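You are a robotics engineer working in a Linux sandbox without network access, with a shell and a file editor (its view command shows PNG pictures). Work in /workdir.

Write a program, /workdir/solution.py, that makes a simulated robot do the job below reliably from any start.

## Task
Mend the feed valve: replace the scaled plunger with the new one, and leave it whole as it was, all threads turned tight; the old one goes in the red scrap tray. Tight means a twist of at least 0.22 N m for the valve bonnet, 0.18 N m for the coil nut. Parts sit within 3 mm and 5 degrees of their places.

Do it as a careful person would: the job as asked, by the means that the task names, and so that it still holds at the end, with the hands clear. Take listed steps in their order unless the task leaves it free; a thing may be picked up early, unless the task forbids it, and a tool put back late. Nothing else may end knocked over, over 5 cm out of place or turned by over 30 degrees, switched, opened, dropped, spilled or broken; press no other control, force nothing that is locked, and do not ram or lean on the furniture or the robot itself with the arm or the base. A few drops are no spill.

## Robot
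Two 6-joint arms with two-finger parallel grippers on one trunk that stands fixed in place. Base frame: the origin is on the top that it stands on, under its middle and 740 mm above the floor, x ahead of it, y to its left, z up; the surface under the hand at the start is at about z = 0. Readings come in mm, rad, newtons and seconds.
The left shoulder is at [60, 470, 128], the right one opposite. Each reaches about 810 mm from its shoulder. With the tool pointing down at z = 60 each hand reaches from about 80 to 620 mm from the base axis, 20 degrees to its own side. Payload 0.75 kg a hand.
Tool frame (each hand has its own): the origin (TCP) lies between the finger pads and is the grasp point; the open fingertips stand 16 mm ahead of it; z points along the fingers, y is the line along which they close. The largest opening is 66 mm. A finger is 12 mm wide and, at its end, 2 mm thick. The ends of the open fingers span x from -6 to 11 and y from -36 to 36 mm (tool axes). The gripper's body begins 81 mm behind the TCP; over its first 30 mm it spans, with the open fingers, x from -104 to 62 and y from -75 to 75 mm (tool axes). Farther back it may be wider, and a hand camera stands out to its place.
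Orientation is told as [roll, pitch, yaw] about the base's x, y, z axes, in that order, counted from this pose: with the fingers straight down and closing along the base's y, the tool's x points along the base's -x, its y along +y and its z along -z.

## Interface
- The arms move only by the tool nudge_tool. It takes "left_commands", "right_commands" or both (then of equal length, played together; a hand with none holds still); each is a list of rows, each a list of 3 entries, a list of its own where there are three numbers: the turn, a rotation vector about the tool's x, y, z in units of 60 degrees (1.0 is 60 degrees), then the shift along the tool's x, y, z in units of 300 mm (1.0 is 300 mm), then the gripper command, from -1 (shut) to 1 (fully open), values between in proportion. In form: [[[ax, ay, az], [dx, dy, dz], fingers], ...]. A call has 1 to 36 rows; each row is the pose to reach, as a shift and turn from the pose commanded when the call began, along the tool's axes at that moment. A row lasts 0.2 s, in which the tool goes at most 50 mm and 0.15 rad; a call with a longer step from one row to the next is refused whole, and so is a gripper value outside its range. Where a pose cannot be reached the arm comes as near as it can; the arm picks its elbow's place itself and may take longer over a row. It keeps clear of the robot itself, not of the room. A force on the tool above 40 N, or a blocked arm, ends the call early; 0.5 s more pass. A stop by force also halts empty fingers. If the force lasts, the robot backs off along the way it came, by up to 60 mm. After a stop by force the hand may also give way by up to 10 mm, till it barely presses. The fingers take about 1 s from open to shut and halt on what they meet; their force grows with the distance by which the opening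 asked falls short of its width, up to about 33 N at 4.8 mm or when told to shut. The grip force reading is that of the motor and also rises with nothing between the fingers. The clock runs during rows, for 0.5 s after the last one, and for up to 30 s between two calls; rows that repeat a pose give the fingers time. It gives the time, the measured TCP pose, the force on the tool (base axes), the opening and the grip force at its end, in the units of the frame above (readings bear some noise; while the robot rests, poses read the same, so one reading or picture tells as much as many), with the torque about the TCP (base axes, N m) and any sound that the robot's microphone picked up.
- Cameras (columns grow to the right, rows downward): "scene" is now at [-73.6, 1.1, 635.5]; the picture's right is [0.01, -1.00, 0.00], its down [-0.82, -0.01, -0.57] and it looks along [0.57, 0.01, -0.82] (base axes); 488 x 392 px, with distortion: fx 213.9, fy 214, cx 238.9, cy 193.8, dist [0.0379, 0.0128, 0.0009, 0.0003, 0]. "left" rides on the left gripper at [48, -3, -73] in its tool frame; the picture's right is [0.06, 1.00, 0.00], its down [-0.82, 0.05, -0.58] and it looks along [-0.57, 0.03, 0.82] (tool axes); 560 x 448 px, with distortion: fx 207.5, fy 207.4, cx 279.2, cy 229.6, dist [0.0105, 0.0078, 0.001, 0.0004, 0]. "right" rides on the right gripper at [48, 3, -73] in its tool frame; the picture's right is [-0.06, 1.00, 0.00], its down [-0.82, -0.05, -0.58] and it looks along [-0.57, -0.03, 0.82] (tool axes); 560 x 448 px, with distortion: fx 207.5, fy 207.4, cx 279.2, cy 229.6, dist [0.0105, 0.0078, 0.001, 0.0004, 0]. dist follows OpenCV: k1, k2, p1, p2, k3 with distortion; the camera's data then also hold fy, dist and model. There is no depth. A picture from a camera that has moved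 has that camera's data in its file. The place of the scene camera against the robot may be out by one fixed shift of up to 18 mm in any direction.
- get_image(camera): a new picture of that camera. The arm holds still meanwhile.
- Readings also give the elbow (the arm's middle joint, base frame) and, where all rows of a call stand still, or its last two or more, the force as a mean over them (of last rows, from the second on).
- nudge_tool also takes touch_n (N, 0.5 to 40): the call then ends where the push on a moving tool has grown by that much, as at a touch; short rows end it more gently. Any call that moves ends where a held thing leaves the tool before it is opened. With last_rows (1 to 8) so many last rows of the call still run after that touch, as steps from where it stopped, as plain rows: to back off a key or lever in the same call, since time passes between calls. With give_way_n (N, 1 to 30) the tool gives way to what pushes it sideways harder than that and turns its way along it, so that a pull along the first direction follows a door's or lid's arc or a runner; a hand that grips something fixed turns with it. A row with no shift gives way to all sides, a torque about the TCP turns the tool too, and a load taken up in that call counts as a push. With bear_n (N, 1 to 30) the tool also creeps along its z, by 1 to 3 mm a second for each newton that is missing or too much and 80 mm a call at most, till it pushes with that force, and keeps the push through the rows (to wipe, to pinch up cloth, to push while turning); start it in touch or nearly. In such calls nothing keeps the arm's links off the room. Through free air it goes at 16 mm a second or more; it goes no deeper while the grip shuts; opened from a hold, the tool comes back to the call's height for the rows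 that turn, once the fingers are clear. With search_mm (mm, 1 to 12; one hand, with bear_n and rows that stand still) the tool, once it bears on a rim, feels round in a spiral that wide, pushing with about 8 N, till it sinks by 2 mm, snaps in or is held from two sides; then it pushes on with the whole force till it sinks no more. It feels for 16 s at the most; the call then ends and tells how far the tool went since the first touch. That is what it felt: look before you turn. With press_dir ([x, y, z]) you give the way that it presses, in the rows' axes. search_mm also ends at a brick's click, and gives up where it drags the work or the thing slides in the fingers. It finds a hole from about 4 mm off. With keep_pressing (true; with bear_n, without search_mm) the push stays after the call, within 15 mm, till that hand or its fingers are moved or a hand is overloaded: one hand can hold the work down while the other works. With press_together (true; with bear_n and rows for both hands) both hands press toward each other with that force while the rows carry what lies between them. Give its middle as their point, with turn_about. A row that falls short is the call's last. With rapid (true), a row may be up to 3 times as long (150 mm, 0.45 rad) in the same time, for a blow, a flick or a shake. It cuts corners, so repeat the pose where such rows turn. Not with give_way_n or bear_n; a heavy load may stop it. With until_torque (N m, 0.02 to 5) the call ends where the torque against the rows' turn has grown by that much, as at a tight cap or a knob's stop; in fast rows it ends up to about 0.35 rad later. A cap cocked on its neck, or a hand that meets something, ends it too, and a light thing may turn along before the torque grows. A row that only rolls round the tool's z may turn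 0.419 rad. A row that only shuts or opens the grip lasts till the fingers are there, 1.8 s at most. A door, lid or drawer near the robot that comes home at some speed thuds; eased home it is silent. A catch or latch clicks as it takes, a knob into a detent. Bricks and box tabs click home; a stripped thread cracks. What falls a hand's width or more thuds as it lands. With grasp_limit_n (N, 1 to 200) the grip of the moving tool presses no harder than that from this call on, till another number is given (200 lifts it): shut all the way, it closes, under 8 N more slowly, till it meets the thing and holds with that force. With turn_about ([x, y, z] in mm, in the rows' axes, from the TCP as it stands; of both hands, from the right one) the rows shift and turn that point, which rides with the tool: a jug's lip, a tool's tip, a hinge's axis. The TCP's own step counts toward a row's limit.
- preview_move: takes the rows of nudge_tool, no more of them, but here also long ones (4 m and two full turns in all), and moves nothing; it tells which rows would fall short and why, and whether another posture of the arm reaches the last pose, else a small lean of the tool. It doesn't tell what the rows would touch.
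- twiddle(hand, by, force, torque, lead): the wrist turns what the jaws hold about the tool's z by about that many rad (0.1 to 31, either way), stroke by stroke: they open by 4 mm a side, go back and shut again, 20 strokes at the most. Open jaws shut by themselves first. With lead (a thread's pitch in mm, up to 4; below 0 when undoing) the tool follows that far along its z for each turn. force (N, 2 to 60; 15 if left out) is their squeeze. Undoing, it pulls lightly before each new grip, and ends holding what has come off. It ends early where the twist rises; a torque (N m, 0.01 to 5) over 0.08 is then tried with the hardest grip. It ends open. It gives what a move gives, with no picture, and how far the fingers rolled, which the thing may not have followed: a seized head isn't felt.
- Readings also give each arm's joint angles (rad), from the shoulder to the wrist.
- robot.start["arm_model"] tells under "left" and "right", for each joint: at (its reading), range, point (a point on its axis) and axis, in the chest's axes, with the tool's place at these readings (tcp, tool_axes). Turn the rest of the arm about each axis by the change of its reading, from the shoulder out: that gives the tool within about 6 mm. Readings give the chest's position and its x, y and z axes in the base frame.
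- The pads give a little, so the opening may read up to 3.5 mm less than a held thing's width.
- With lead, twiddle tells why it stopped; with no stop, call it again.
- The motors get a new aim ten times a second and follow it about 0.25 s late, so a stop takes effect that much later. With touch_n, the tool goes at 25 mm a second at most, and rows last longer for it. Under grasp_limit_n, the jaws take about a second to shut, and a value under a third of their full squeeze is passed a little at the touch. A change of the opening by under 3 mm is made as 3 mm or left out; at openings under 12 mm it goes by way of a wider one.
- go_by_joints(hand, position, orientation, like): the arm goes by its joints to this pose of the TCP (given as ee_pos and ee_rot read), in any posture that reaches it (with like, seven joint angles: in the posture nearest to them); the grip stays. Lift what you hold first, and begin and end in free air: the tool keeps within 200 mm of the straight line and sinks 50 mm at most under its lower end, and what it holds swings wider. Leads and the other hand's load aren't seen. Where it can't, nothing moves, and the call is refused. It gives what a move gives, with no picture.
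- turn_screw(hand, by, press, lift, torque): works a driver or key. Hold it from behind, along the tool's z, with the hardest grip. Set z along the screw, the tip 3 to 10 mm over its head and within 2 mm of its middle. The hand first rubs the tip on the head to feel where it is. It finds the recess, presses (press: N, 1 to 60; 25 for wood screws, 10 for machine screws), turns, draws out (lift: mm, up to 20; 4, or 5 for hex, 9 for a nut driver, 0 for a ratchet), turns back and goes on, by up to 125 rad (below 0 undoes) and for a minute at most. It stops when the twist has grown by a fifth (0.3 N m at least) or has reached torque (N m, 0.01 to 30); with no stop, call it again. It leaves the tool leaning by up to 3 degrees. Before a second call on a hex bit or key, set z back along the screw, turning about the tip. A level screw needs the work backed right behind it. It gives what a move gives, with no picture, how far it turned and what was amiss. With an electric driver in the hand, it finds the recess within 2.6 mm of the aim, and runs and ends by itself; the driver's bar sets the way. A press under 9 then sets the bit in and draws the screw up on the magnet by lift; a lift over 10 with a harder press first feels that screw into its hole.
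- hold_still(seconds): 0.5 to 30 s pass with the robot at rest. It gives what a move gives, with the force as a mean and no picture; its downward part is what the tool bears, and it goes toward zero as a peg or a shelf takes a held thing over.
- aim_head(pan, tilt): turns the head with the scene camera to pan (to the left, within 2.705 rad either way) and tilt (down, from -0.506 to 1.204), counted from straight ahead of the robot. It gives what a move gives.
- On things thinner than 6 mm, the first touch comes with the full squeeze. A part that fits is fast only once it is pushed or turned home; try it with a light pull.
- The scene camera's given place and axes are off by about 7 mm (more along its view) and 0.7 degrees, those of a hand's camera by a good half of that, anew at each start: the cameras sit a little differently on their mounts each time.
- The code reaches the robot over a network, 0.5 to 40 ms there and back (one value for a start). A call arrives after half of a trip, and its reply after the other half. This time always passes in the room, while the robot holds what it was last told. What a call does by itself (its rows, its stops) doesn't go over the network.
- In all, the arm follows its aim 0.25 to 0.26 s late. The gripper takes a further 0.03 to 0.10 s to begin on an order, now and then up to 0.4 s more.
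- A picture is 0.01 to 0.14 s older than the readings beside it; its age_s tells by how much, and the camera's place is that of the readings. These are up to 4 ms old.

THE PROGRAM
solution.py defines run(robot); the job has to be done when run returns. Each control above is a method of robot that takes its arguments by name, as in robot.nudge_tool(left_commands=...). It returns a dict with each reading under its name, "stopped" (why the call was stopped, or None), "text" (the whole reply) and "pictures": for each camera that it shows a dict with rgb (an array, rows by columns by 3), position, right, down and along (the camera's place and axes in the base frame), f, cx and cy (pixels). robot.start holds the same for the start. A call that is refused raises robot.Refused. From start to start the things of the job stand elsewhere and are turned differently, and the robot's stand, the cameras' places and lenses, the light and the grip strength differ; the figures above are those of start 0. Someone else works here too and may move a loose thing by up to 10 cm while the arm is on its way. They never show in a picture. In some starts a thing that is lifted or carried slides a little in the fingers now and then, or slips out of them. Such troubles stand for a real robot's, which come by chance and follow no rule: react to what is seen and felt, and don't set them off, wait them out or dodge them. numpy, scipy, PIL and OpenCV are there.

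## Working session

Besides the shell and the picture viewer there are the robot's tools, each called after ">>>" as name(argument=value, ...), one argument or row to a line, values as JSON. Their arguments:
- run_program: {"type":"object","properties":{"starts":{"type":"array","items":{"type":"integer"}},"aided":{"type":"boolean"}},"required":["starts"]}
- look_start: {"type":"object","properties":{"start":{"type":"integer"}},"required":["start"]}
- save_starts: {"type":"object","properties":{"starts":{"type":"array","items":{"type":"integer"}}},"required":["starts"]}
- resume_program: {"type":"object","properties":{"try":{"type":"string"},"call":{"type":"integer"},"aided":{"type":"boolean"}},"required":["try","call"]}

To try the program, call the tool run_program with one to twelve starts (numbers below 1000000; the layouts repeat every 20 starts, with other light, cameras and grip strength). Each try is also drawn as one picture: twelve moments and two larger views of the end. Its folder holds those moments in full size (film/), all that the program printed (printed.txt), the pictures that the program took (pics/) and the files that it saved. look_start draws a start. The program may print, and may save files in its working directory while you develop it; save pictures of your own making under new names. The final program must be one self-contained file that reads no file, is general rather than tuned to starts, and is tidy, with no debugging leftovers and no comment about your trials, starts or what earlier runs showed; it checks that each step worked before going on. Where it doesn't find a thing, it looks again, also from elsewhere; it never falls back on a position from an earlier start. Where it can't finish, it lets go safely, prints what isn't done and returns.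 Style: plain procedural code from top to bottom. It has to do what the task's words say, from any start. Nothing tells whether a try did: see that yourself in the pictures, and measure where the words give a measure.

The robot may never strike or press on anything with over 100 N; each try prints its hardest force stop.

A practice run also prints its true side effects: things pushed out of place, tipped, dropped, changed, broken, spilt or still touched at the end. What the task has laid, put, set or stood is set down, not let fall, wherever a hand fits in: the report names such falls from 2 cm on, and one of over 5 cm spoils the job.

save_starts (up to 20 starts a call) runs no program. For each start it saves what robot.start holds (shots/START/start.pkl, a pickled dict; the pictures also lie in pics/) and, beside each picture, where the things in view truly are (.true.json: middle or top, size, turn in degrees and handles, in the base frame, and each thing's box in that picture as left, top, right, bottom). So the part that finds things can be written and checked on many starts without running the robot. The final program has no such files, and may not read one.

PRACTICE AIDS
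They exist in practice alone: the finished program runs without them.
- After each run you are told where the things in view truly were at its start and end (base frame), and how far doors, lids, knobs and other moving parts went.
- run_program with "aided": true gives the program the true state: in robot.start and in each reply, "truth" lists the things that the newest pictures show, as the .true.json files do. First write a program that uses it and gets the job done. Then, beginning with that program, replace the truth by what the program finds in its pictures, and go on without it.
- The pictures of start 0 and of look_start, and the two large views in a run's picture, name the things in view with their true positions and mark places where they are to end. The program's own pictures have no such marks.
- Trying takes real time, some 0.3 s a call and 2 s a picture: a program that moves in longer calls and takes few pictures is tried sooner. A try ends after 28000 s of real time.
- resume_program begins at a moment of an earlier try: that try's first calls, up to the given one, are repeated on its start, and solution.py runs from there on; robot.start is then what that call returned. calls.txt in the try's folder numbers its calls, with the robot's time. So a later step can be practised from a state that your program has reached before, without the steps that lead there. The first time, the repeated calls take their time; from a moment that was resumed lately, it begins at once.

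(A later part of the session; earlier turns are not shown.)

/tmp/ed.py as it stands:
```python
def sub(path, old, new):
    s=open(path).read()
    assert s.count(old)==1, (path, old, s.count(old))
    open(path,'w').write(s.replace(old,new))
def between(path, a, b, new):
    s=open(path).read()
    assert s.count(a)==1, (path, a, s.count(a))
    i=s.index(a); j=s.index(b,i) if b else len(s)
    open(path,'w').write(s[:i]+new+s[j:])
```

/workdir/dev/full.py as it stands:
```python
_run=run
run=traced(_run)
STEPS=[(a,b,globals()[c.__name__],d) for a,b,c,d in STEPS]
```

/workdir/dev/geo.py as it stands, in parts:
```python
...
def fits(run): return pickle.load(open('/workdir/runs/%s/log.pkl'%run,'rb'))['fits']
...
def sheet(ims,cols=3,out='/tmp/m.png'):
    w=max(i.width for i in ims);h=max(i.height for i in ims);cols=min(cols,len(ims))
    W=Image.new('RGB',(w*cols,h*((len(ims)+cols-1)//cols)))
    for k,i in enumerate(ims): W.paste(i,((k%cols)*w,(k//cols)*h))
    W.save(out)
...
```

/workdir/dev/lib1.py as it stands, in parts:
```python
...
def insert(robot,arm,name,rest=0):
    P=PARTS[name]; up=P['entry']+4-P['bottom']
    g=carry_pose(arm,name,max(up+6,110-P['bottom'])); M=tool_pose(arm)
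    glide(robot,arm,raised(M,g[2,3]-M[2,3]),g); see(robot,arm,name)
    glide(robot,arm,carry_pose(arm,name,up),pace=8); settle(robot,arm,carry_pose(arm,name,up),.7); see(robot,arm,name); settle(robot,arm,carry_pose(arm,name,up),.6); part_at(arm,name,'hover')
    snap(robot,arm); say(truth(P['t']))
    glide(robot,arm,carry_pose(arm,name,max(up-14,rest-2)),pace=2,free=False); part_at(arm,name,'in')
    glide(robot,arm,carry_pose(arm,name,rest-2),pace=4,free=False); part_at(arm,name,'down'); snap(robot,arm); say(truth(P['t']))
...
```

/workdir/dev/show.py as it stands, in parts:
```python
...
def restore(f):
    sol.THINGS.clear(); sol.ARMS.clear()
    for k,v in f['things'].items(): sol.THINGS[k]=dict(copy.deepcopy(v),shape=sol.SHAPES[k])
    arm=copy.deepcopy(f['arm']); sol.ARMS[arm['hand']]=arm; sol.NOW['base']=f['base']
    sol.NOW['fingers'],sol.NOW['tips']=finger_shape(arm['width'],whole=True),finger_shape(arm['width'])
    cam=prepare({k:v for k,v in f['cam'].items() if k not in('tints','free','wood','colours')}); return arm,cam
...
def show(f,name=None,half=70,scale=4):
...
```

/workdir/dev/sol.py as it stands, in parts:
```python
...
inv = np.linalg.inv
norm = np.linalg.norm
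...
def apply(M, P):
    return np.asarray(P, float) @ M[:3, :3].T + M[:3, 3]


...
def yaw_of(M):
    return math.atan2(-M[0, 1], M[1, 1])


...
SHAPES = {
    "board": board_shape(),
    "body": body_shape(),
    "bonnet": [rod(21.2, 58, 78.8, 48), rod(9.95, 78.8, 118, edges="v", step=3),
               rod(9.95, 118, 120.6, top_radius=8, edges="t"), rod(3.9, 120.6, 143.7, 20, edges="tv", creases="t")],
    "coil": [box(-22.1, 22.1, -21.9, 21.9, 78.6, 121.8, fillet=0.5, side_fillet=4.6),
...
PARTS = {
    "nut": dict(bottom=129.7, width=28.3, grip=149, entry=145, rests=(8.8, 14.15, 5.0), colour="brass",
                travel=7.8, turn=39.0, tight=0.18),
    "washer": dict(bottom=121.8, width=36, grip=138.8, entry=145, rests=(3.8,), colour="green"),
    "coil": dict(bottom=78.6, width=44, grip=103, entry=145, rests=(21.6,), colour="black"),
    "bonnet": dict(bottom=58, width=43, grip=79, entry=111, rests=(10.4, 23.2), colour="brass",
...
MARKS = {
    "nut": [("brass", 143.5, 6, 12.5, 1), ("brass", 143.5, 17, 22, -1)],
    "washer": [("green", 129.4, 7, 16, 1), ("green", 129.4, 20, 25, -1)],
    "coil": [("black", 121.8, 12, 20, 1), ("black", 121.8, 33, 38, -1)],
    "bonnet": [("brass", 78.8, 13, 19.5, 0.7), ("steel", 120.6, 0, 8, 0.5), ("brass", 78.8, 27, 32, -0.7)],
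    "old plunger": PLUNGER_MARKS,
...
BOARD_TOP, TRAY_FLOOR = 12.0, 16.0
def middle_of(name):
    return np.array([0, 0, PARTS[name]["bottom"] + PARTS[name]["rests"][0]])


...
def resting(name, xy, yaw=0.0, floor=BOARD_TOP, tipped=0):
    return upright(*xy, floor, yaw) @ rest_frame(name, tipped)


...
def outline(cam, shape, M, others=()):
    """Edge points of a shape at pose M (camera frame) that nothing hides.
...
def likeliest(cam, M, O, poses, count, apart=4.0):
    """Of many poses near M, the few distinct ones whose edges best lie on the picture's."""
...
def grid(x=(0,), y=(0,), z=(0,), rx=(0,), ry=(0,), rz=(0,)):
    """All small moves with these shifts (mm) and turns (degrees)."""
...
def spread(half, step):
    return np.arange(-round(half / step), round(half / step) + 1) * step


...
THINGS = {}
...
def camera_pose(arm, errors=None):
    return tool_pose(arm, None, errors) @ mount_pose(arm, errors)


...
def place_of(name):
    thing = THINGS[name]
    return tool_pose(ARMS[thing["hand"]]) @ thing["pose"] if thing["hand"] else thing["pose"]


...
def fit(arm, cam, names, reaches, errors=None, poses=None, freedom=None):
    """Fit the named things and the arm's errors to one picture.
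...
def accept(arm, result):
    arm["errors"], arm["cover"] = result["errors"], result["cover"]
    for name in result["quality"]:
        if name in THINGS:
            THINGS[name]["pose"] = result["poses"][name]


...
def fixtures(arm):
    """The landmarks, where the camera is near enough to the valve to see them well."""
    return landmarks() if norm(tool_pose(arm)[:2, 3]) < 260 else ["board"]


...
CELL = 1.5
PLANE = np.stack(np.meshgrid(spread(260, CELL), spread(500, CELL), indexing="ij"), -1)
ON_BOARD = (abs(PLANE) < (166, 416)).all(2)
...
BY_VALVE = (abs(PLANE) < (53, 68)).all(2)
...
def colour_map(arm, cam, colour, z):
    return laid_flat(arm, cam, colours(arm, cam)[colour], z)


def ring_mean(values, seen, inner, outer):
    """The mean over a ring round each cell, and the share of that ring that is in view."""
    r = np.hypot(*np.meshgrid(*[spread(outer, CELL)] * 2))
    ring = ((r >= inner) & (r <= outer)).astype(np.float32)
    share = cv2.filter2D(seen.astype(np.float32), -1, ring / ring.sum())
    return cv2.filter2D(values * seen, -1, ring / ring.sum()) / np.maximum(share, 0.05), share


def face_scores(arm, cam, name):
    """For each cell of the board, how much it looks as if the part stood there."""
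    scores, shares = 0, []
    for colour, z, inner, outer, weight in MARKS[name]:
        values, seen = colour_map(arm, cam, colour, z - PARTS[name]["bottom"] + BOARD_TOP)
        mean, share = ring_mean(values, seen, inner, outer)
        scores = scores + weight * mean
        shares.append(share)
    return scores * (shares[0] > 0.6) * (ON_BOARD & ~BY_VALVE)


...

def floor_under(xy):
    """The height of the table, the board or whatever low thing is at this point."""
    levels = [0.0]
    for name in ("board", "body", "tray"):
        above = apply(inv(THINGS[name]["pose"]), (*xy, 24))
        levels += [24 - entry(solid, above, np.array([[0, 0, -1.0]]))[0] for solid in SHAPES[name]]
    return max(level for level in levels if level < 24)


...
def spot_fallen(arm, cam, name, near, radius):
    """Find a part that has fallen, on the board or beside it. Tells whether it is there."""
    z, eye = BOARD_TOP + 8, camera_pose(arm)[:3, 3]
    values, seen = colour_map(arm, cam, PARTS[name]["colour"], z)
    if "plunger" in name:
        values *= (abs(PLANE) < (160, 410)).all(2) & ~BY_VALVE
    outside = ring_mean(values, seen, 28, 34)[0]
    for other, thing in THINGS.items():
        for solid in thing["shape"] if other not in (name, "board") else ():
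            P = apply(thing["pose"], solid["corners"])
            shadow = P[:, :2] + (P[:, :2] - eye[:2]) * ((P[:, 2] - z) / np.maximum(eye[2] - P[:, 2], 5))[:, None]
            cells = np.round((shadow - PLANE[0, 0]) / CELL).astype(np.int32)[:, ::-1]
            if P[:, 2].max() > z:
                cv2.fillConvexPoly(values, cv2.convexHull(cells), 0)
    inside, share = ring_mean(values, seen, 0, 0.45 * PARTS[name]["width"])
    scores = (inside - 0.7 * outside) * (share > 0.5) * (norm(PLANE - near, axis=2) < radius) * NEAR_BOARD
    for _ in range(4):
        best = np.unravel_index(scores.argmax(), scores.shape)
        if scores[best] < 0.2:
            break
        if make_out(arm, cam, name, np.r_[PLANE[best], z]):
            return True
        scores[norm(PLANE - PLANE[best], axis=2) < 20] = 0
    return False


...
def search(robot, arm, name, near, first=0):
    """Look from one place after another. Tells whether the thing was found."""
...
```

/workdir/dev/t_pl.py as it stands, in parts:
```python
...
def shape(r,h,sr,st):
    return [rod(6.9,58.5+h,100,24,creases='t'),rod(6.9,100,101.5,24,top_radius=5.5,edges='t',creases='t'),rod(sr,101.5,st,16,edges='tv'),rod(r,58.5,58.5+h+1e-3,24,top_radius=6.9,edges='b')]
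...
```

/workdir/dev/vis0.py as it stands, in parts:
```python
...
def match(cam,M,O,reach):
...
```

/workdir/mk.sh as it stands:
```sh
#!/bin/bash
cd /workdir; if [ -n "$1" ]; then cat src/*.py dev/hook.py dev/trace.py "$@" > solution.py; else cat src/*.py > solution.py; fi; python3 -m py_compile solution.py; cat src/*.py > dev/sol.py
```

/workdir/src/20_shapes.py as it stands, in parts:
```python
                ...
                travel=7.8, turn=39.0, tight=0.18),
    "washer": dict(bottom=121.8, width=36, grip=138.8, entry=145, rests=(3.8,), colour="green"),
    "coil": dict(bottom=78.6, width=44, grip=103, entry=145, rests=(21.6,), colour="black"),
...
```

View /tmp/m.png

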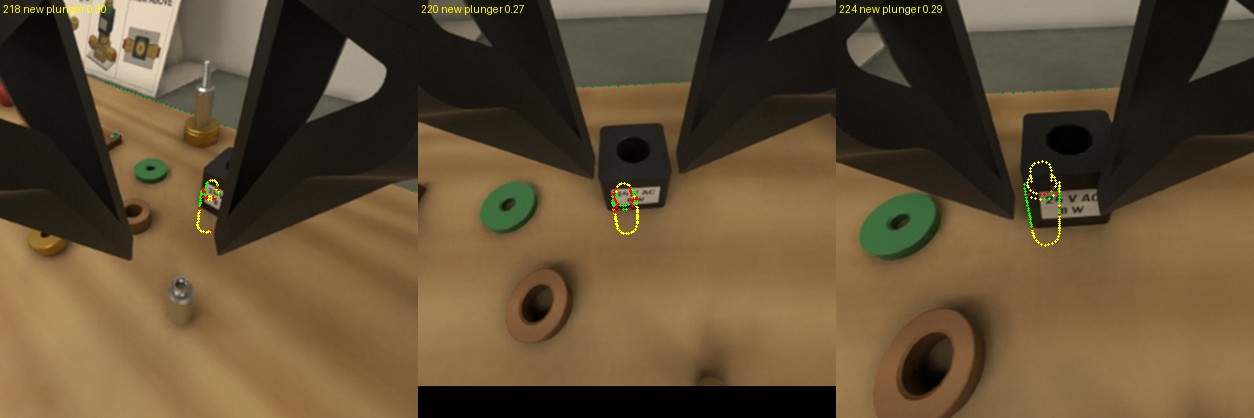

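```bash
cd /workdir; cat src/30_vision.py | sed -n 1,147p | grep -n "def " ; sed -n '/^def prepare/,/^def likeliest/p' src/30_vision.py; sed -n '/^def likeliest/,$p' src/30_vision.py; cat > /tmp/t.py <<'E'
import sys; sys.path.insert(0,'/workdir/dev')
from show import *
F=fits('052_start45')
ims=[]
f=[f for f in F if f['n']==218][-1]
arm,cam=restore(f); name='new plunger'
s=sol.face_scores(arm,cam,name); best=np.unravel_index(s.argmax(),s.shape); print(sol.PLANE[best])
for xy in (sol.PLANE[best],(-68,-252)):
    g=sol.resting(name,xy,0)
    r=sol.fit(arm,cam,sol.fixtures(arm)+[name],(3,2,1.5,1,1),poses={name:g}); print(r['quality'],r['count'],r['poses'][name][:3,3])
    ims+=list(show(dict(f,errors=r['errors'],poses=r['poses'],quality=r['quality']),name,35,5))
    arm,cam=restore(f)
sheet(ims,4)
E
python3 /tmp/t.py
```

```text
3:def prepare(picture):
12:def given_pose(cam):
17:def project(cam, P):
27:def entry(solid, eye, rays):
37:def outline(cam, shape, M, others=()):
68:def across(cam, M, O):
78:def match_edges(cam, M, O, reach):
98:def edge_maps(cam):
113:def likeliest(cam, M, O, poses, count, apart=4.0):
135:def grid(x=(0,), y=(0,), z=(0,), rx=(0,), ry=(0,), rz=(0,)):
144:def spread(half, step):
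def prepare(picture):
    """Add brightness and two colour differences, in which edges are sought."""
    cam = dict(picture)
    x = 20 * np.sqrt(cv2.GaussianBlur(cam["rgb"].astype(np.float32), (0, 0), 0.6) + 8)
    cam["tones"] = np.dstack([x.mean(2), 1.6 * (x[..., 0] - x[..., 1]), 1.3 * (x[..., 1] - x[..., 2])])
    cam["size"] = np.array(cam["rgb"].shape[1::-1])
    return cam


def given_pose(cam):
    axes = np.array([cam["right"], cam["down"], cam["along"]]).T
    return frame(cam["position"], Rotation.from_matrix(axes).as_matrix())


def project(cam, P):
    z = np.maximum(P[..., 2], 1.0)
    x, y = P[..., 0] / z, P[..., 1] / z
    r2 = np.minimum(x * x + y * y, 4)
    k1, k2, p1, p2, k3 = cam["dist"]
    g = 1 + r2 * (k1 + r2 * (k2 + r2 * k3))
    return np.stack([(x * g + 2 * p1 * x * y + p2 * (r2 + 2 * x * x)) * cam["f"] + cam["cx"],
                     (y * g + p1 * (r2 + 2 * y * y) + 2 * p2 * x * y) * cam["fy"] + cam["cy"]], -1)


def entry(solid, eye, rays):
    """How far along each ray from the eye it enters the solid (inf: it misses)."""
    slope = rays @ solid["nrm"].T
    slope[np.abs(slope) < 1e-9] = 1e-9
    t = (solid["off"] - 0.05 - solid["nrm"] @ eye) / slope
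    first = np.where(slope < 0, t, -np.inf).max(1)
    last = np.where(slope > 0, t, np.inf).min(1)
    return np.where((first < last) & (last > 0), first, np.inf)


def outline(cam, shape, M, others=()):
    """Edge points of a shape at pose M (camera frame) that nothing hides.

    Columns: point, direction along the edge, outward direction, solid."""
    eye = inv(M)[:3, 3]
    found = []
    for i, solid in enumerate(shape):
        E = solid["E"]
        a = ((eye - E[:, :3]) * E[:, 6:9]).sum(1)
        b = ((eye - E[:, :3]) * E[:, 9:12]).sum(1)
        rim = a * b < 0
        k = np.nonzero(rim | ((a > 0) & (b > 0) & (E[:, 13] > 0)))[0]
        out = E[k, 6:9] * np.where(rim, abs(b), 1)[k, None] + E[k, 9:12] * np.where(rim, abs(a), 1)[k, None]
        out /= norm(out, axis=1)[:, None]
        found.append(np.c_[E[k, :3] + out * E[k, 12:13], E[k, 3:6], out, np.full(len(k), i)])
    O = np.vstack(found)
    P = apply(M, O[:, :3])
    uv = project(cam, P)
    inside = (P[:, 2] > 15) & ((uv > 5) & (uv < cam["size"] - 6)).all(1)
    O, P = O[inside], P[inside]
    seen = np.ones(len(O), bool)
    limit = 1 - 0.4 / norm(P, axis=1)
    for solids, pose in [(shape, M), *others]:
        back = inv(pose)
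        rays = P @ back[:3, :3].T
        for i, solid in enumerate(solids):
            hidden = entry(solid, back[:3, 3], rays) < limit
            seen &= ~(hidden & (O[:, 9] != i)) if pose is M else ~hidden
    return O[seen]


def across(cam, M, O):
    """Pixels of edge points, and unit vectors across their edges (outward)."""
    P = apply(M, O[:, :3])
    uv = project(cam, P)
    t = project(cam, P + 0.3 * O[:, 3:6] @ M[:3, :3].T) - uv
    n = t[:, ::-1] * (-1, 1) / (norm(t, axis=1)[:, None] + 1e-9)
    out = project(cam, P + 0.3 * O[:, 6:9] @ M[:3, :3].T) - uv
    return uv, n * np.where((out * n).sum(1) < 0, -1, 1)[:, None]


def match_edges(cam, M, O, reach):
    """For each edge point the picture's edge within about `reach` pixels, and its weight."""
    uv, n = across(cam, M, O)
    half = math.ceil(2.5 * reach) + 1.5
    s = np.arange(-half, half + 0.1, 0.5)
    profile = 0
    for k in (-1, 0, 1):
        g = (uv[:, None] + s[None, :, None] * n[:, None] + k * (n[:, ::-1] * (1, -1))[:, None]).astype(np.float32)
        profile += cv2.remap(cam["tones"], g[..., 0], g[..., 1], cv2.INTER_CUBIC,
                             borderMode=cv2.BORDER_REPLICATE) / 3
    m, s = norm(profile[:, 2:] - profile[:, :-2], axis=2), s[1:-1]
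    peak = (m[:, 1:-1] >= m[:, :-2]) & (m[:, 1:-1] > m[:, 2:])
    merit = np.sqrt(m[:, 1:-1]) * peak * np.exp(-0.5 * (s[1:-1] / (1.3 * reach)) ** 2)
    i, k = np.arange(len(O)), merit.argmax(1) + 1
    a, b, c = m[i, k - 1], m[i, k], m[i, k + 1]
    weight = np.clip((b - 3) / 9, 0, 1) * peak.any(1)
    shift = np.where(weight > 0, s[k] + 0.25 * (a - c) / np.minimum(a - 2 * b + c, -1e-6), 0)
    return uv + shift[:, None] * n, n, weight


def edge_maps(cam):
    """Edge strength of the picture for eight directions."""
    if "maps" not in cam:
        tones = cv2.GaussianBlur(cam["tones"], (0, 0), 0.8)
        gx, gy = cv2.Sobel(tones, -1, 1, 0) / 8, cv2.Sobel(tones, -1, 0, 1) / 8
        total = np.sqrt((gx * gx + gy * gy).sum(2)) + 1e-3
        maps = []
        for a in np.arange(8) * math.pi / 8:
            m = np.minimum(total / 10, 1) * (norm(gx * math.cos(a) + gy * math.sin(a), axis=2) / total) ** 6
            m = cv2.GaussianBlur(cv2.dilate(m, np.ones((3, 3))), (0, 0), 1.2)
            maps.append(m - 0.7 * cv2.blur(m, (21, 21)))
        cam["maps"] = np.array(maps)
    return cam["maps"]


def likeliest(cam, M, O, poses, count, apart=4.0):
def likeliest(cam, M, O, poses, count, apart=4.0):
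    """Of many poses near M, the few distinct ones whose edges best lie on the picture's."""
    O = O[::max(1, len(O) // 160)]
    maps = edge_maps(cam)
    n = across(cam, M, O)[1]
    way = np.round(np.arctan2(n[:, 1], n[:, 0]) / (math.pi / 8)).astype(int) % 8
    scores, marks = [], []
    for k in range(0, len(poses), 400):
        some = poses[k:k + 400]
        uv = project(cam, O[:, :3] @ some[:, :3, :3].transpose(0, 2, 1) + some[:, None, :3, 3])
        u = np.clip(np.round(uv).astype(int), 0, cam["size"] - 1)
        scores.append((maps[way, u[..., 1], u[..., 0]] * (abs(u - uv) < 1).all(2)).mean(1))
        marks.append(uv[:, ::max(1, len(O) // 8)])
    scores, marks = np.concatenate(scores), np.concatenate(marks)
    best = []
    for _ in range(count):
        i = scores.argmax()
        best.append(poses[i])
        scores[norm(marks - marks[i], axis=2).mean(1) < apart] = -9
    return best


def grid(x=(0,), y=(0,), z=(0,), rx=(0,), ry=(0,), rz=(0,)):
    """All small moves with these shifts (mm) and turns (degrees)."""
    g = np.array(np.meshgrid(x, y, z, rx, ry, rz), float).reshape(6, -1).T
    moves = np.tile(np.eye(4), (len(g), 1, 1))
    moves[:, :3, 3] = g[:, :3]
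    moves[:, :3, :3] = Rotation.from_rotvec(np.radians(g[:, 3:])).as_matrix()
    return moves


def spread(half, step):
    return np.arange(-round(half / step), round(half / step) + 1) * step


[ -69.  -253.5]
{'board': 0.9381390810012817, 'body': 0.0, 'new plunger': 0.17895129323005676} {'board': 66, 'body': 0, 'new plunger': 106} [ -69.54 -253.48  -46.5 ]
{'board': 0.9376716613769531, 'body': 0.0, 'new plunger': 0.4426031708717346} {'board': 66, 'body': 0, 'new plunger': 105} [ -67.8  -252.42  -46.5 ]
```

View /tmp/m.png

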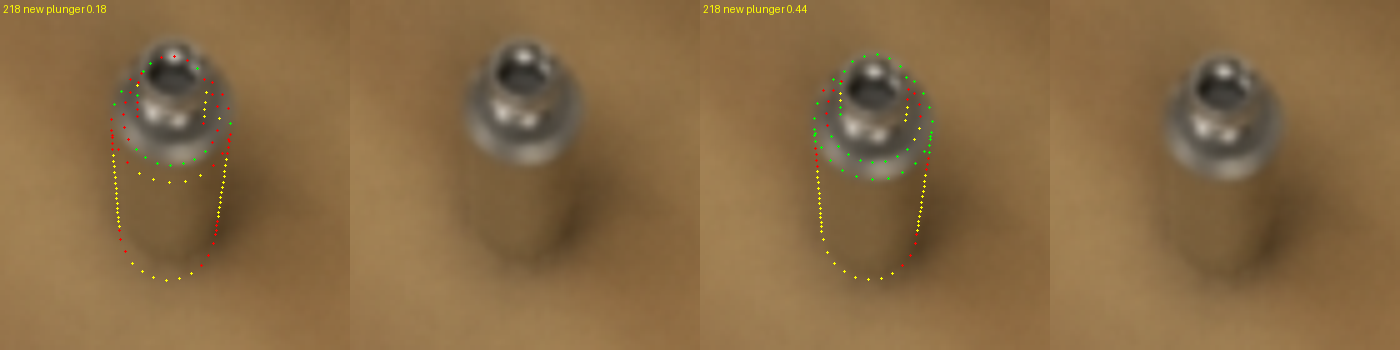

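```bash
cd /workdir; cp dev/sol.py /tmp/sol_old.py; cat > /tmp/e.py <<'E'
import sys; sys.path.insert(0,'/tmp')
from ed import *
P='src/55_find.py'
between(P,'def face_scores(','def floor_under(','''def in_line_with(arm, others, z):
    """The cells of the plane at height z in which the camera sees one of these things, if it is not flat."""
    eye, taken = camera_pose(arm)[:3, 3], np.zeros(PLANE.shape[:2], np.uint8)
    for other in others:
        for solid in SHAPES[other]:
            P = apply(place_of(other), solid["corners"])
            shadow = P[:, :2] + (P[:, :2] - eye[:2]) * ((P[:, 2] - z) / np.maximum(eye[2] - P[:, 2], 5))[:, None]
            cells = np.round((shadow - PLANE[0, 0]) / CELL).astype(np.int32)[:, ::-1]
            if P[:, 2].max() > BOARD_TOP + 8:
                cv2.fillConvexPoly(taken, cv2.convexHull(cells), 1)
    return taken > 0


def face_scores(arm, cam, name):
    """For each cell of the board, how much it looks as if the part stood there."""
    scores, shares = 0, []
    for colour, z, inner, outer, weight in MARKS[name]:
        values, seen = colour_map(arm, cam, colour, z - PARTS[name]["bottom"] + BOARD_TOP)
        mean, share = ring_mean(values, seen, inner, outer)
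        scores = scores + weight * mean
        shares.append(share)
    others, face = PARTS.keys() - {name}, MARKS[name][0][1] - PARTS[name]["bottom"] + BOARD_TOP
    for other in others:
        scores *= norm(PLANE - apply(place_of(other), middle_of(other))[:2], axis=2) > 25
    free = ~in_line_with(arm, others, face) | (norm(PLANE - THINGS[name]["pose"][:2, 3], axis=2) < 6)
    return scores * (shares[0] > 0.6) * (ON_BOARD & ~BY_VALVE & free)


def spot(arm, cam, name, near, radius):
    """Find the part standing on the board within this radius of a point. Tells whether it is there."""
    camera, scores = camera_pose(arm), face_scores(arm, cam, name) * (norm(PLANE - near, axis=2) < radius)
    moves = grid(spread(6, 1.5), spread(6, 1.5), rz=spread(45, 3)) if name == "coil" else grid(*[spread(3, 0.5)] * 2)
    for _ in range(4):
        best = np.unravel_index(scores.argmax(), scores.shape)
        if scores[best] < 0.3:
            break
        M = inv(camera) @ resting(name, PLANE[best], yaw_of(THINGS[name]["pose"]))
        guesses = [M] + likeliest(cam, M, outline(cam, SHAPES[name], M), M @ moves, 3, apart=2.0)
        result = max((fit(arm, cam, fixtures(arm) + [name], (2, 1.5, 1, 1), poses={name: camera @ guess})
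                      for guess in guesses), key=lambda result: result["quality"][name])
        if result["quality"][name] > (0.25 if "plunger" in name else 0.5):
            accept(arm, result)
            return True
        scores[norm(PLANE - PLANE[best], axis=2) < 12] = 0
    return False


''')
between(P,'''    for other, thing in THINGS.items():
        for solid in thing["shape"] if other not in''','    inside, share =','''    values *= ~in_line_with(arm, THINGS.keys() - {name}, z)
''')
sub(P,'''    z, eye = BOARD_TOP + 8, camera_pose(arm)[:3, 3]
''','''    z = BOARD_TOP + 8
''')
E
python3 /tmp/e.py; ./mk.sh dev/full.py
ls -d runs/*/ | wc -l; ls runs/*/log.pkl | tail -50 | tr '\n' ' '; nproc
```

```text
124
runs/020_start0/log.pkl runs/022_start4/log.pkl runs/025_start18/log.pkl runs/025_start4/log.pkl runs/025_start7/log.pkl runs/025_start8/log.pkl runs/026_start18/log.pkl runs/027_start11/log.pkl runs/027_start5/log.pkl runs/028_start11/log.pkl runs/028_start12/log.pkl runs/028_start13/log.pkl runs/028_start14/log.pkl runs/028_start5/log.pkl runs/028_start6/log.pkl runs/034_start18/log.pkl runs/035_start5/log.pkl runs/036_start18/log.pkl runs/036_start4/log.pkl runs/036_start5/log.pkl runs/037_start38/log.pkl runs/039_start1/log.pkl runs/039_start8/log.pkl runs/040_start2/log.pkl runs/040_start3/log.pkl runs/043_start1/log.pkl runs/043_start6/log.pkl runs/043_start7/log.pkl runs/044_start3/log.pkl runs/045_start3/log.pkl runs/045_start6/log.pkl runs/046_start3/log.pkl runs/046_start4/log.pkl runs/046_start6/log.pkl runs/047_start4/log.pkl runs/050_start26/log.pkl runs/050_start32/log.pkl runs/051_start35/log.pkl runs/052_start36/log.pkl runs/052_start37/log.pkl runs/052_start39/log.pkl runs/052_start40/log.pkl runs/052_start41/log.pkl runs/052_start42/log.pkl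 runs/052_start43/log.pkl runs/052_start44/log.pkl runs/052_start45/log.pkl runs/052_start46/log.pkl runs/052_start47/log.pkl runs/052_start48/log.pkl 2
```

```bash
cd /workdir; cat > dev/t_spot.py <<'E'
import sys,re,glob,time; sys.path.insert(0,'/workdir/dev')
from show import *
rows=[]
for run in sys.argv[1:]:
    F=fits(run); L=open('runs/%s/trace.txt'%run).read().split('\n')
    for i,l in enumerate(L):
        m=re.match(r'\[(\d+)\] spot \w (.*) = (\w+) (.*) at \[(.*?)\]',l)
        if not m: continue
        n,name=int(m[1]),m[2]; old=np.array(m[5].split(),float)[:2]; oq=re.search(name[:3]+r' (\d\.\d+)',m[4])
        ref=None
        for k in L[i+1:]:
            mm=re.match(r'\[\d+\] inspect \w\+%s %s = True .* at \[(.*?)\]'%(name,name),k)
            if mm: ref=np.array(mm[1].split(),float)[:2]; break
        f=[f for f in F if f['n']==n][-1]; arm,cam=restore(f); first=n<45
        got=[]; acc=sol.accept
        sol.accept=lambda a,r:(got.append(r['quality'][name]),acc(a,r))
        t=time.time(); ok=sol.spot(arm,cam,name,(-70,-120) if first else sol.THINGS[name]['pose'][:2,3],300 if first else 130); t=time.time()-t; sol.accept=acc
        new=sol.THINGS[name]['pose'][:2,3]
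        if ref is None: continue
        rows.append((name+('1' if first else ''),norm(old-ref),norm(new-ref) if ok else np.nan,float(oq[1]) if oq else 0,got[0] if ok else 0,t))
        if not ok or norm(new-ref)>3 or m[3]!='True' or norm(old-ref)>3: print(run,n,name,m[3],ok,np.array(rows[-1][1:]).round(2))
for name in sorted({r[0] for r in rows}):
    A=np.array([r[1:] for r in rows if r[0]==name]); print(name,len(A),'median',np.nanmedian(A,0).round(2),'minq',A[:,2:4].min(0).round(2), np.sort(A[:,3])[:6].round(2))
E
python3 -c "
import sys; sys.path.insert(0,'dev'); import sol
print([round(s['corners'][:,2].max(),1) for s in sol.SHAPES['board']])"
python3 dev/t_spot.py $(cd runs; ls -d 050* 051* 052* 043* 036*)
```

```text
[np.float64(12.0), np.float64(20.5), np.float64(20.5), np.float64(22.5), np.float64(20.5), np.float64(20.5), np.float64(22.5), np.float64(20.5), np.float64(20.5), np.float64(22.5), np.float64(20.5), np.float64(20.5), np.float64(22.5), np.float64(26.8)]
052_start41 27 new plunger False True [266.79   0.49   0.07   0.66   0.87]
052_start45 218 new plunger True True [77.81  0.66  0.3   0.44  0.41]
052_start45 220 new plunger True False [85.88   nan  0.27  0.    0.99]
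052_start45 222 new plunger True False [87.16   nan  0.28  0.    1.  ]
052_start45 226 new plunger True False [89.35   nan  0.28  0.    0.93]
052_start45 230 new plunger True False [91.1    nan  0.32  0.    0.81]
052_start45 234 new plunger True True [90.32 90.17  0.27  0.28  0.32]
bonnet 15 median [0.57 0.61 0.76 0.78 0.36] minq [0.57 0.62] [0.62 0.67 0.67 0.71 0.72 0.72]
coil 16 median [0.44 0.45 1.   1.   0.39] minq [0.87 0.87] [0.87 0.92 0.94 0.99 0.99 1.  ]
new plunger 21 median [1.33 0.7  0.5  0.52 0.44] minq [0.27 0.  ] [0.   0.   0.   0.   0.28 0.37]
new plunger1 20 median [0.83 0.8  0.62 0.63 0.55] minq [0.07 0.35] [0.35 0.49 0.52 0.52 0.54 0.58]
nut 16 median [0.79 0.76 0.97 0.97 0.42] minq [0.84 0.85] [0.85 0.91 0.93 0.94 0.96 0.96]
washer 15 median [0.85 0.8  0.98 1.   0.38] minq [0.77 0.93] [0.93 0.93 0.96 0.98 0.98 0.98]
```

```bash
cd /workdir; cat > /tmp/e.py <<'E'
import sys; sys.path.insert(0,'/tmp')
from ed import *
P='src/55_find.py'
sub(P,'THINGS.keys() - {name}, z)','THINGS.keys() - {name, "board"}, z)')
sub(P,'> (0.25 if "plunger" in name else 0.5):','> (0.3 if "plunger" in name else 0.5):')
E
python3 /tmp/e.py; ./mk.sh dev/full.py
cat > dev/t_margins.py <<'E'
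import sys,re,collections
import numpy as np
Q=collections.defaultdict(list)
for run in sys.argv[1:]:
    for l in open('runs/%s/trace.txt'%run):
        m=re.match(r'\[(\d+)\] inspect \w(\+?)(.*?) ?(nut|washer|coil|bonnet|old plunger|new plunger) = (\w+) (.*) at',l)
        if m:
            q=re.search(m[4][:3]+r' (\d\.\d+)',m[6]); Q[m[4]+m[2]].append((float(q[1]) if q else 0,run[:3]+'/'+run[9:]+':'+m[1]+('' if m[5]=='True' else 'F')))
        elif re.search('= (False|None)',l) or 'feel_in' in l: print(run,l.strip()[:130])
for k in sorted(Q): print(k,len(Q[k]),np.median([q for q,_ in Q[k]]),sorted(Q[k])[:5])
E
python3 dev/t_margins.py $(cd runs; ls -d 050* 051* 052* | grep -v start45)
```

```text
052_start36 [123] take_hold r washer = False 56.6
052_start36 [130] take_hold r washer = False 56.6
052_start41 [27] spot r new plunger = False boa 0.87 bod 0.79 bon 0.42 coi 1.00 new 0.07 at [   0. -500.   12.] tilt [0. 0.]
052_start44 [417] lower_in l+nut = False at [  1.   -0.6 144.4] tilt [-0.3  0.4] inhand [2.7 0.1 0.8]
052_start44 [418] > feel_in l+nut
bonnet 73 0.72 [(0.55, '052/39:147'), (0.58, '052/36:199'), (0.59, '052/43:149'), (0.6, '052/39:181'), (0.61, '052/43:305')]
bonnet+ 114 0.79 [(0.62, '052/43:186'), (0.62, '052/43:190'), (0.63, '052/43:261'), (0.64, '052/36:209'), (0.64, '052/43:253')]
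coil 56 0.98 [(0.79, '052/39:381'), (0.84, '052/41:360'), (0.84, '052/44:362'), (0.86, '052/39:128'), (0.86, '052/42:371')]
coil+ 112 0.98 [(0.92, '052/43:322'), (0.93, '052/37:378'), (0.93, '052/41:151'), (0.94, '051/35:138'), (0.94, '052/40:358')]
new plunger 28 0.685 [(0.52, '052/43:220'), (0.54, '052/40:234'), (0.57, '052/41:235'), (0.58, '050/26:219'), (0.58, '052/39:225')]
new plunger+ 70 0.815 [(0.52, '052/48:218'), (0.55, '052/40:239'), (0.55, '052/43:222'), (0.56, '050/26:222'), (0.6, '050/32:281')]
nut 74 0.93 [(0.71, '052/43:30'), (0.75, '052/39:30'), (0.75, '052/48:30'), (0.76, '052/40:30'), (0.8, '052/43:365')]
nut+ 119 0.95 [(0.57, '050/32:138'), (0.68, '050/32:133'), (0.73, '050/32:115'), (0.84, '052/43:367'), (0.84, '052/43:97')]
old plunger 42 0.77 [(0.58, '052/47:194'), (0.6, '052/48:194'), (0.63, '050/26:195'), (0.65, '052/40:210'), (0.67, '052/47:210')]
old plunger+ 43 0.68 [(0.56, '052/47:205'), (0.58, '052/42:216'), (0.59, '052/37:246'), (0.59, '052/43:205'), (0.59, '052/43:209')]
washer 60 0.96 [(0.71, '052/39:405'), (0.8, '052/40:389'), (0.82, '052/43:107'), (0.84, '052/48:105'), (0.88, '052/40:119')]
washer+ 112 0.98 [(0.76, '052/48:352'), (0.77, '052/40:129'), (0.8, '050/26:111'), (0.8, '052/40:385'), (0.81, '052/43:356')]
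```

```bash
cd /workdir; sed -n '/take_off r washer/,/park r+washer/p' runs/052_start36/trace.txt | cut -c1-160; cat dev/calls.py; python3 dev/calls.py 052_start36 116 140
```

```text
[116] > take_off r washer
[119] inspect r washer = True boa 0.65 bod 0.76 bon 0.76 coi 0.91 was 0.96 at [ -0.3   0.  123.3] tilt [-0.  0.]
[119] check_on_valve r washer = 0.0 
[119] settle r = True [ 0.6 -0.3 -0.9]
[121] inspect r washer = True boa 0.64 bod 0.79 bon 0.81 coi 0.99 was 0.96 at [ -0.2   0.  121.9] tilt [-0.  0.]
[121] settle r = True [-0.2 -0.3  1.4]
[123] take_hold r washer = False 56.6
[126] inspect r washer = True boa 0.67 bod 0.79 bon 0.78 coi 0.96 was 1.00 at [ -0.3   0.2 123.5] tilt [-0.  0.]
[126] check_on_valve r washer = 0.0 
[126] settle r = True [0.3 1.3 0.4]
[128] inspect r washer = True boa 0.64 bod 0.81 bon 0.66 coi 0.99 was 0.96 at [ -0.1   0.2 121.9] tilt [-0.  0.]
[128] settle r = True [ 0.2 -0.3 -0.2]
[130] take_hold r washer = False 56.6
[133] inspect r washer = True boa 0.65 bod 0.78 bon 0.81 coi 0.94 was 0.98 at [ -0.2   0.4 123.4] tilt [-0.  0.]
[133] check_on_valve r washer = 0.0 
[133] settle r = True [-0.   0.4 -0. ]
[135] inspect r washer = True boa 0.66 bod 0.75 bon 0.72 coi 0.97 was 0.96 at [ -0.2   0.4 121.9] tilt [-0.  0.]
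[135] settle r = True [-0.5 -0.2  0.4]
[137] inspect r+washer washer = True boa 0.70 bod 0.78 bon 0.75 coi 0.97 was 0.98 at [  0.1   0.6 122.2] tilt [-0.  -0.1] inhand [ 3.8  0.  -0.5]
[137] take_hold r washer = True 34.7
[140] inspect r+washer washer = True boa 0.66 bod 0.79 bon 0.39 coi 0.94 was 0.95 at [  0.1  -0.8 157.4] tilt [-0.1  0.2] inhand [ 3.8 -0.  -0.4]
[140] > park r+washer
import sys,pickle,numpy as np
np.set_printoptions(linewidth=220,suppress=True,precision=2)
L=pickle.load(open('/workdir/runs/%s/log.pkl'%sys.argv[1],'rb'))['log']
a,b=int(sys.argv[2]),int(sys.argv[3])
last='right'
for i,(n,k,r,x) in enumerate(L,1):
    h=k.get('hand') or k.get('camera') or ('left' if 'left_commands' in k else 'right' if 'right_commands' in k else last); last=h
    if not a<=i<=b: continue
    if n=='get_image': print(i,'image',h); continue
    rows=k.get(h+'_commands'); d=''
    if rows: d='%dr t%s s%s g%.2f'%(len(rows),np.round(np.array(rows[-1][0])*1.047,2),np.round(np.array(rows[-1][1])*300,1),rows[-1][2])
    print(i,n[:5],h[0],d,'| t%.0f'%r['clock'],'p',np.array(r[h+'_ee_pos']),'q6 %.2f'%r[h+'_joint angles'][-1],'F',np.round(r[h+'_contact_force']),'T%.2f'%r[h+'_ft_torque'][2],'w',r[h+'_grip_width'],r[h+'_grasp_force'],(r.get('stopped') or '')[:60])
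116 nudge r 6r t[-0.01 -0.01  0.  ] s[ -2.2   2.8 -35.3] g0.28 | t191 p [ 265.5 -149.2   57.9] q6 1.06 F [-0.  0. -5.] T-0.05 w 41.7 0.1 
117 nudge r 3r t[ 0.01  0.01 -0.  ] s[ 1.7 -2.8  6.5] g0.58 | t192 p [ 265.6 -149.2   58.1] q6 1.06 F [ 0.  0. -0.] T0.03 w 51.9 0.0 
118 nudge r 16r t[-0.    0.01  0.  ] s[ -88.4  139.8 -106.9] g0.58 | t196 p [355.8 -14.9 171.2] q6 1.05 F [ -9. -12.  -6.] T-0.08 w 51.9 0.0 
119 image right
120 nudge r 6r t[-0.01 -0.01  0.01] s[ 0.7 -2.6 25.3] g0.58 | t198 p [356.7 -15.2 135.1] q6 1.05 F [ 9. 14.  2.] T0.09 w 51.9 0.1 
121 image right
122 nudge r 3r t[ 0.01  0.   -0.01] s[1.8 2.  5.8] g-1.00 | t200 p [356.5 -14.7 134.2] q6 1.05 F [6. 9. 3.] T-0.01 w 43.3 32.6 
123 nudge r 3r t[-0. -0. -0.] s[0.1 0.6 0.4] g0.70 | t201 p [357.4 -13.7 133.9] q6 1.05 F [6. 8. 2.] T0.03 w 56.6 0.0 
124 nudge r 3r t[-0. -0. -0.] s[-0.5  0.9  0.6] g0.58 | t202 p [356.7 -13.5 133.7] q6 1.05 F [2. 4. 0.] T0.00 w 52.3 0.0 
125 nudge r 5r t[0.02 0.01 0.01] s[ -0.9  -0.3 -31.3] g0.58 | t204 p [356.1 -16.  169.9] q6 1.05 F [ -8. -13.  -5.] T0.07 w 52.3 0.0 
126 image right
127 nudge r 6r t[-0.02 -0.   -0.01] s[ 2.  -0.8 24.4] g0.58 | t206 p [356.7 -14.6 136.8] q6 1.05 F [ 8. 13.  3.] T-0.07 w 52.3 0.0 
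128 image right
129 nudge r 3r t[0.01 0.   0.01] s[-0.8  0.7  4.1] g-1.00 | t208 p [356.4 -14.8 134.9] q6 1.05 F [7. 9. 2.] T0.07 w 43.3 33.1 
130 nudge r 3r t[-0.  0. -0.] s[ 0.5 -0.1  1. ] g0.70 | t209 p [355.6 -14.7 135.1] q6 1.05 F [-1. -0. -2.] T0.01 w 56.6 0.1 
131 nudge r 3r t[-0.  0. -0.] s[0.6 0.1 0. ] g0.58 | t211 p [356.1 -14.2 135.2] q6 1.05 F [4. 6. 1.] T-0.02 w 52.3 0.1 
132 nudge r 4r t[ 0.01 -0.   -0.  ] s[ -2.5   0.8 -29.7] g0.58 | t212 p [356.5 -15.  170.1] q6 1.05 F [ -8. -14.  -5.] T-0.10 w 52.3 0.1 
133 image right
134 nudge r 6r t[-0.02 -0.01  0.01] s[ 1.5 -1.5 24.2] g0.58 | t214 p [357.3 -14.4 136.1] q6 1.05 F [ 8. 13.  2.] T0.14 w 52.3 0.0 
135 image right
136 nudge r 3r t[ 0.01  0.   -0.  ] s[-0.5  1.   4.4] g-1.00 | t216 p [357.1 -14.5 136.2] q6 1.05 F [3. 6. 1.] T0.00 w 34.7 32.7 
137 image right
138 nudge r 7r t[ 0.01  0.   -0.01] s[-0.2  0.3 -7.1] g-1.00 | t218 p [356.  -15.6 146.8] q6 1.05 F [ -8. -11.  -3.] T-0.11 w 34.7 33.1 
139 nudge r 7r t[ 0.   -0.   -0.01] s[ -0.9  -0.  -22.9] g-1.00 | t220 p [357.  -16.  171.5] q6 1.04 F [ -9. -12.  -5.] T-0.09 w 34.7 33.0 
140 image right
```

```bash
cd /workdir; python3 - <<'E'
import re,glob,numpy as np
for name in ('washer','nut','coil','bonnet'):
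  A={0:[],1:[]}
  for p in sorted(glob.glob('runs/0[2-5]*/trace.txt')):
    L=open(p).read().split('\n'); k=0
    for i,l in enumerate(L):
        if re.search(r'take_hold \w\+?.* ?%s = True'%name,l):
            m=re.search(r'at \[(.*?)\].*inhand \[(.*?)\]',L[i-1])
            if m: A[int(float(m[1].split()[2])<30)].append(float(m[2].split()[2]))
  for k in A: print(name,['valve','board'][k],len(A[k]),np.percentile(A[k],[0,10,50,90,100]).round(1))
E
grep -c "take_hold . washer = False" runs/0[2-5]*/trace.txt | grep -v ":0"
```

```text
washer valve 51 [-1.6 -0.9  0.2  1.2  2.4]
washer board 42 [-0.8 -0.4  0.2  0.9  1.4]
nut valve 59 [-1.9 -1.2  0.2  2.3  3.6]
nut board 58 [-1.4 -0.9  0.2  2.9 23.2]
coil valve 49 [-2.1 -1.5 -0.4  0.8 19.2]
coil board 45 [-2.8 -0.6  0.3  1.2  7.4]
bonnet valve 49 [-2.3 -1.2  0.4  1.3  3.4]
bonnet board 53 [-3.3 -1.2 -0.1 25.  31.8]
runs/030_start13/trace.txt:2
runs/034_start18/trace.txt:2
runs/046_start6/trace.txt:2
runs/052_start36/trace.txt:2
```

```bash
cd /workdir; for r in 030_start13 034_start18 046_start6; do grep -B1 "take_hold . washer = False" runs/$r/trace.txt | cut -c1-100; done; sed -i 's/grip=138.8/grip=139.7/' src/20_shapes.py; ./mk.sh dev/full.py; sed -n '/put_on l+nut/,/screw_on/p' runs/052_start44/trace.txt | cut -c1-170
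```

```text
[109] settle r = None [-0.1 -0.2 -0.7]
[111] take_hold r washer = False 56.4
--
[118] settle r = None [ 0.3 -0.7  0.3]
[120] take_hold r washer = False 56.4
[132] settle l = None [-0.  -0.1  0.1]
[134] take_hold l washer = False 56.4
--
[139] settle l = None [0.2 0.7 0.5]
[141] take_hold l washer = False 56.4
[106] settle r = True [-0.   0.4  0.3]
[108] take_hold r washer = False 56.2
--
[113] settle r = True [ 0.2  0.2 -0.6]
[115] take_hold r washer = False 56.2
[401] > put_on l+nut
[403] inspect l+nut nut = True boa 0.83 bod 0.87 bon 0.43 coi 0.93 was 0.25 nut 0.87 at [-60.3 137.3 160.8] tilt [-0.1 -0.5] inhand [2.7 0.1 0.3]
[405] inspect l+nut nut = True boa 0.67 bod 0.79 bon 0.33 coi 0.83 was 1.00 nut 0.97 at [ -0.    1.5 160. ] tilt [-0.1 -0.1] inhand [2.7 0.1 0.7]
[412] settle l+nut = True [0.2 0.6 0.4]
[413] inspect l+nut nut = True boa 0.72 bod 0.79 bon 0.17 coi 0.82 was 1.00 nut 0.98 at [ -0.4  -0.5 148.3] tilt [0.2 0.1] inhand [2.7 0.1 0.8]
[416] settle l+nut = True [-0.6  0.   0.5]
[417] lower_in l+nut = False at [  1.   -0.6 144.4] tilt [-0.3  0.4] inhand [2.7 0.1 0.8]
[418] inspect l+nut nut = True boa 0.72 bod 0.76 bon 0.09 coi 0.81 was 1.00 nut 0.98 at [  0.8  -1.1 143.9] tilt [-0.4  0.4] inhand [2.6 0.1 0.9]
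[418] > feel_in l+nut
[421] inspect l+nut nut = True boa 0.66 bod 0.84 bon 0.04 coi 0.88 was 1.00 nut 0.96 at [  0.1   0.  136.9] tilt [-0.6  0.9] inhand [2.6 0.  1.2]
[423] > screw_on l nut
```

>>> run_program(
  starts=[45],
)

```text
start 45: the program ran to its end; ended at 734 s after 469 calls; force stops 0; side effects: none; picture: runs/053_start45/film.png
truly, at the start (base frame, mm): new plunger middle [287.0, -272.0, 38.0], turned -36.0 degrees; valve coil middle [360.0, -20.0, 101.0], turned -90.0 degrees; coil washer middle [355.0, -20.0, 126.0], turned -90.0 degrees; valve bonnet middle [355.0, -20.0, 102.0], turned -90.0 degrees; coil nut middle [355.0, -20.0, 137.0], turned -90.0 degrees; red scrap tray top [405.0, 190.0, 16.0], turned -180.0 degrees; feed valve body middle [355.0, -20.0, 43.0], turned -90.0 degrees; red scrap tray middle [405.0, 190.0, 26.0], turned -90.0 degrees; valve kit board middle [355.0, -20.0, 14.0], turned -90.0 degrees; valve leaflet middle [644.0, 198.0, 133.0], turned -91.0 degrees; red lead middle [381.0, 450.0, 3.0]; red plug middle [224.0, 438.0, 7.0], turned -90.0 degrees; red plug middle [224.0, 462.0, 7.0], turned -90.0 degrees
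truly, at the end (base frame, mm): valve coil middle [360.0, -19.0, 101.0], turned -91.0 degrees; coil washer middle [354.0, -19.0, 126.0], turned -95.0 degrees; valve bonnet middle [355.0, -20.0, 102.0], turned 17.0 degrees; coil nut middle [355.0, -20.0, 137.0], turned 44.0 degrees; scaled plunger middle [406.0, 189.0, 42.0], turned -88.0 degrees; red scrap tray top [406.0, 190.0, 16.0], turned 180.0 degrees; red plug middle [224.0, 438.0, 7.0], turned -90.0 degrees; red plug middle [224.0, 462.0, 7.0], turned -90.0 degrees; red scrap tray middle [406.0, 190.0, 26.0], turned -90.0 degrees; yellow plug middle [224.0, 485.0, 7.0], turned -90.0 degrees; red lead middle [381.0, 450.0, 3.0]; yellow plug middle [224.0, 509.0, 7.0], turned -90.0 degrees; blue work t-shirt middle [358.0, -558.0, 48.0], its own corners (two of the hem, then the upper outer ends) [[349.0, -465.0, 9.0], [377.0, -569.0, 6.0], [228.0, -478.0, 16.0], [417.0, -489.0, 5.0]], the middle of its top edge [325.0, -667.0, 9.0], 12% lying open; green plug middle [224.0, 532.0, 7.0], turned -90.0 degrees; yellow lead middle [381.0, 498.0, 3.0]; white laundry tote middle [335.0, -566.0, 38.0], turned -180.0 degrees
bonnet: twist 0.57 N m, 0.0 mm above its place
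nut: twist 0.38 N m, 0.0 mm above its place
The valve is mended.
```

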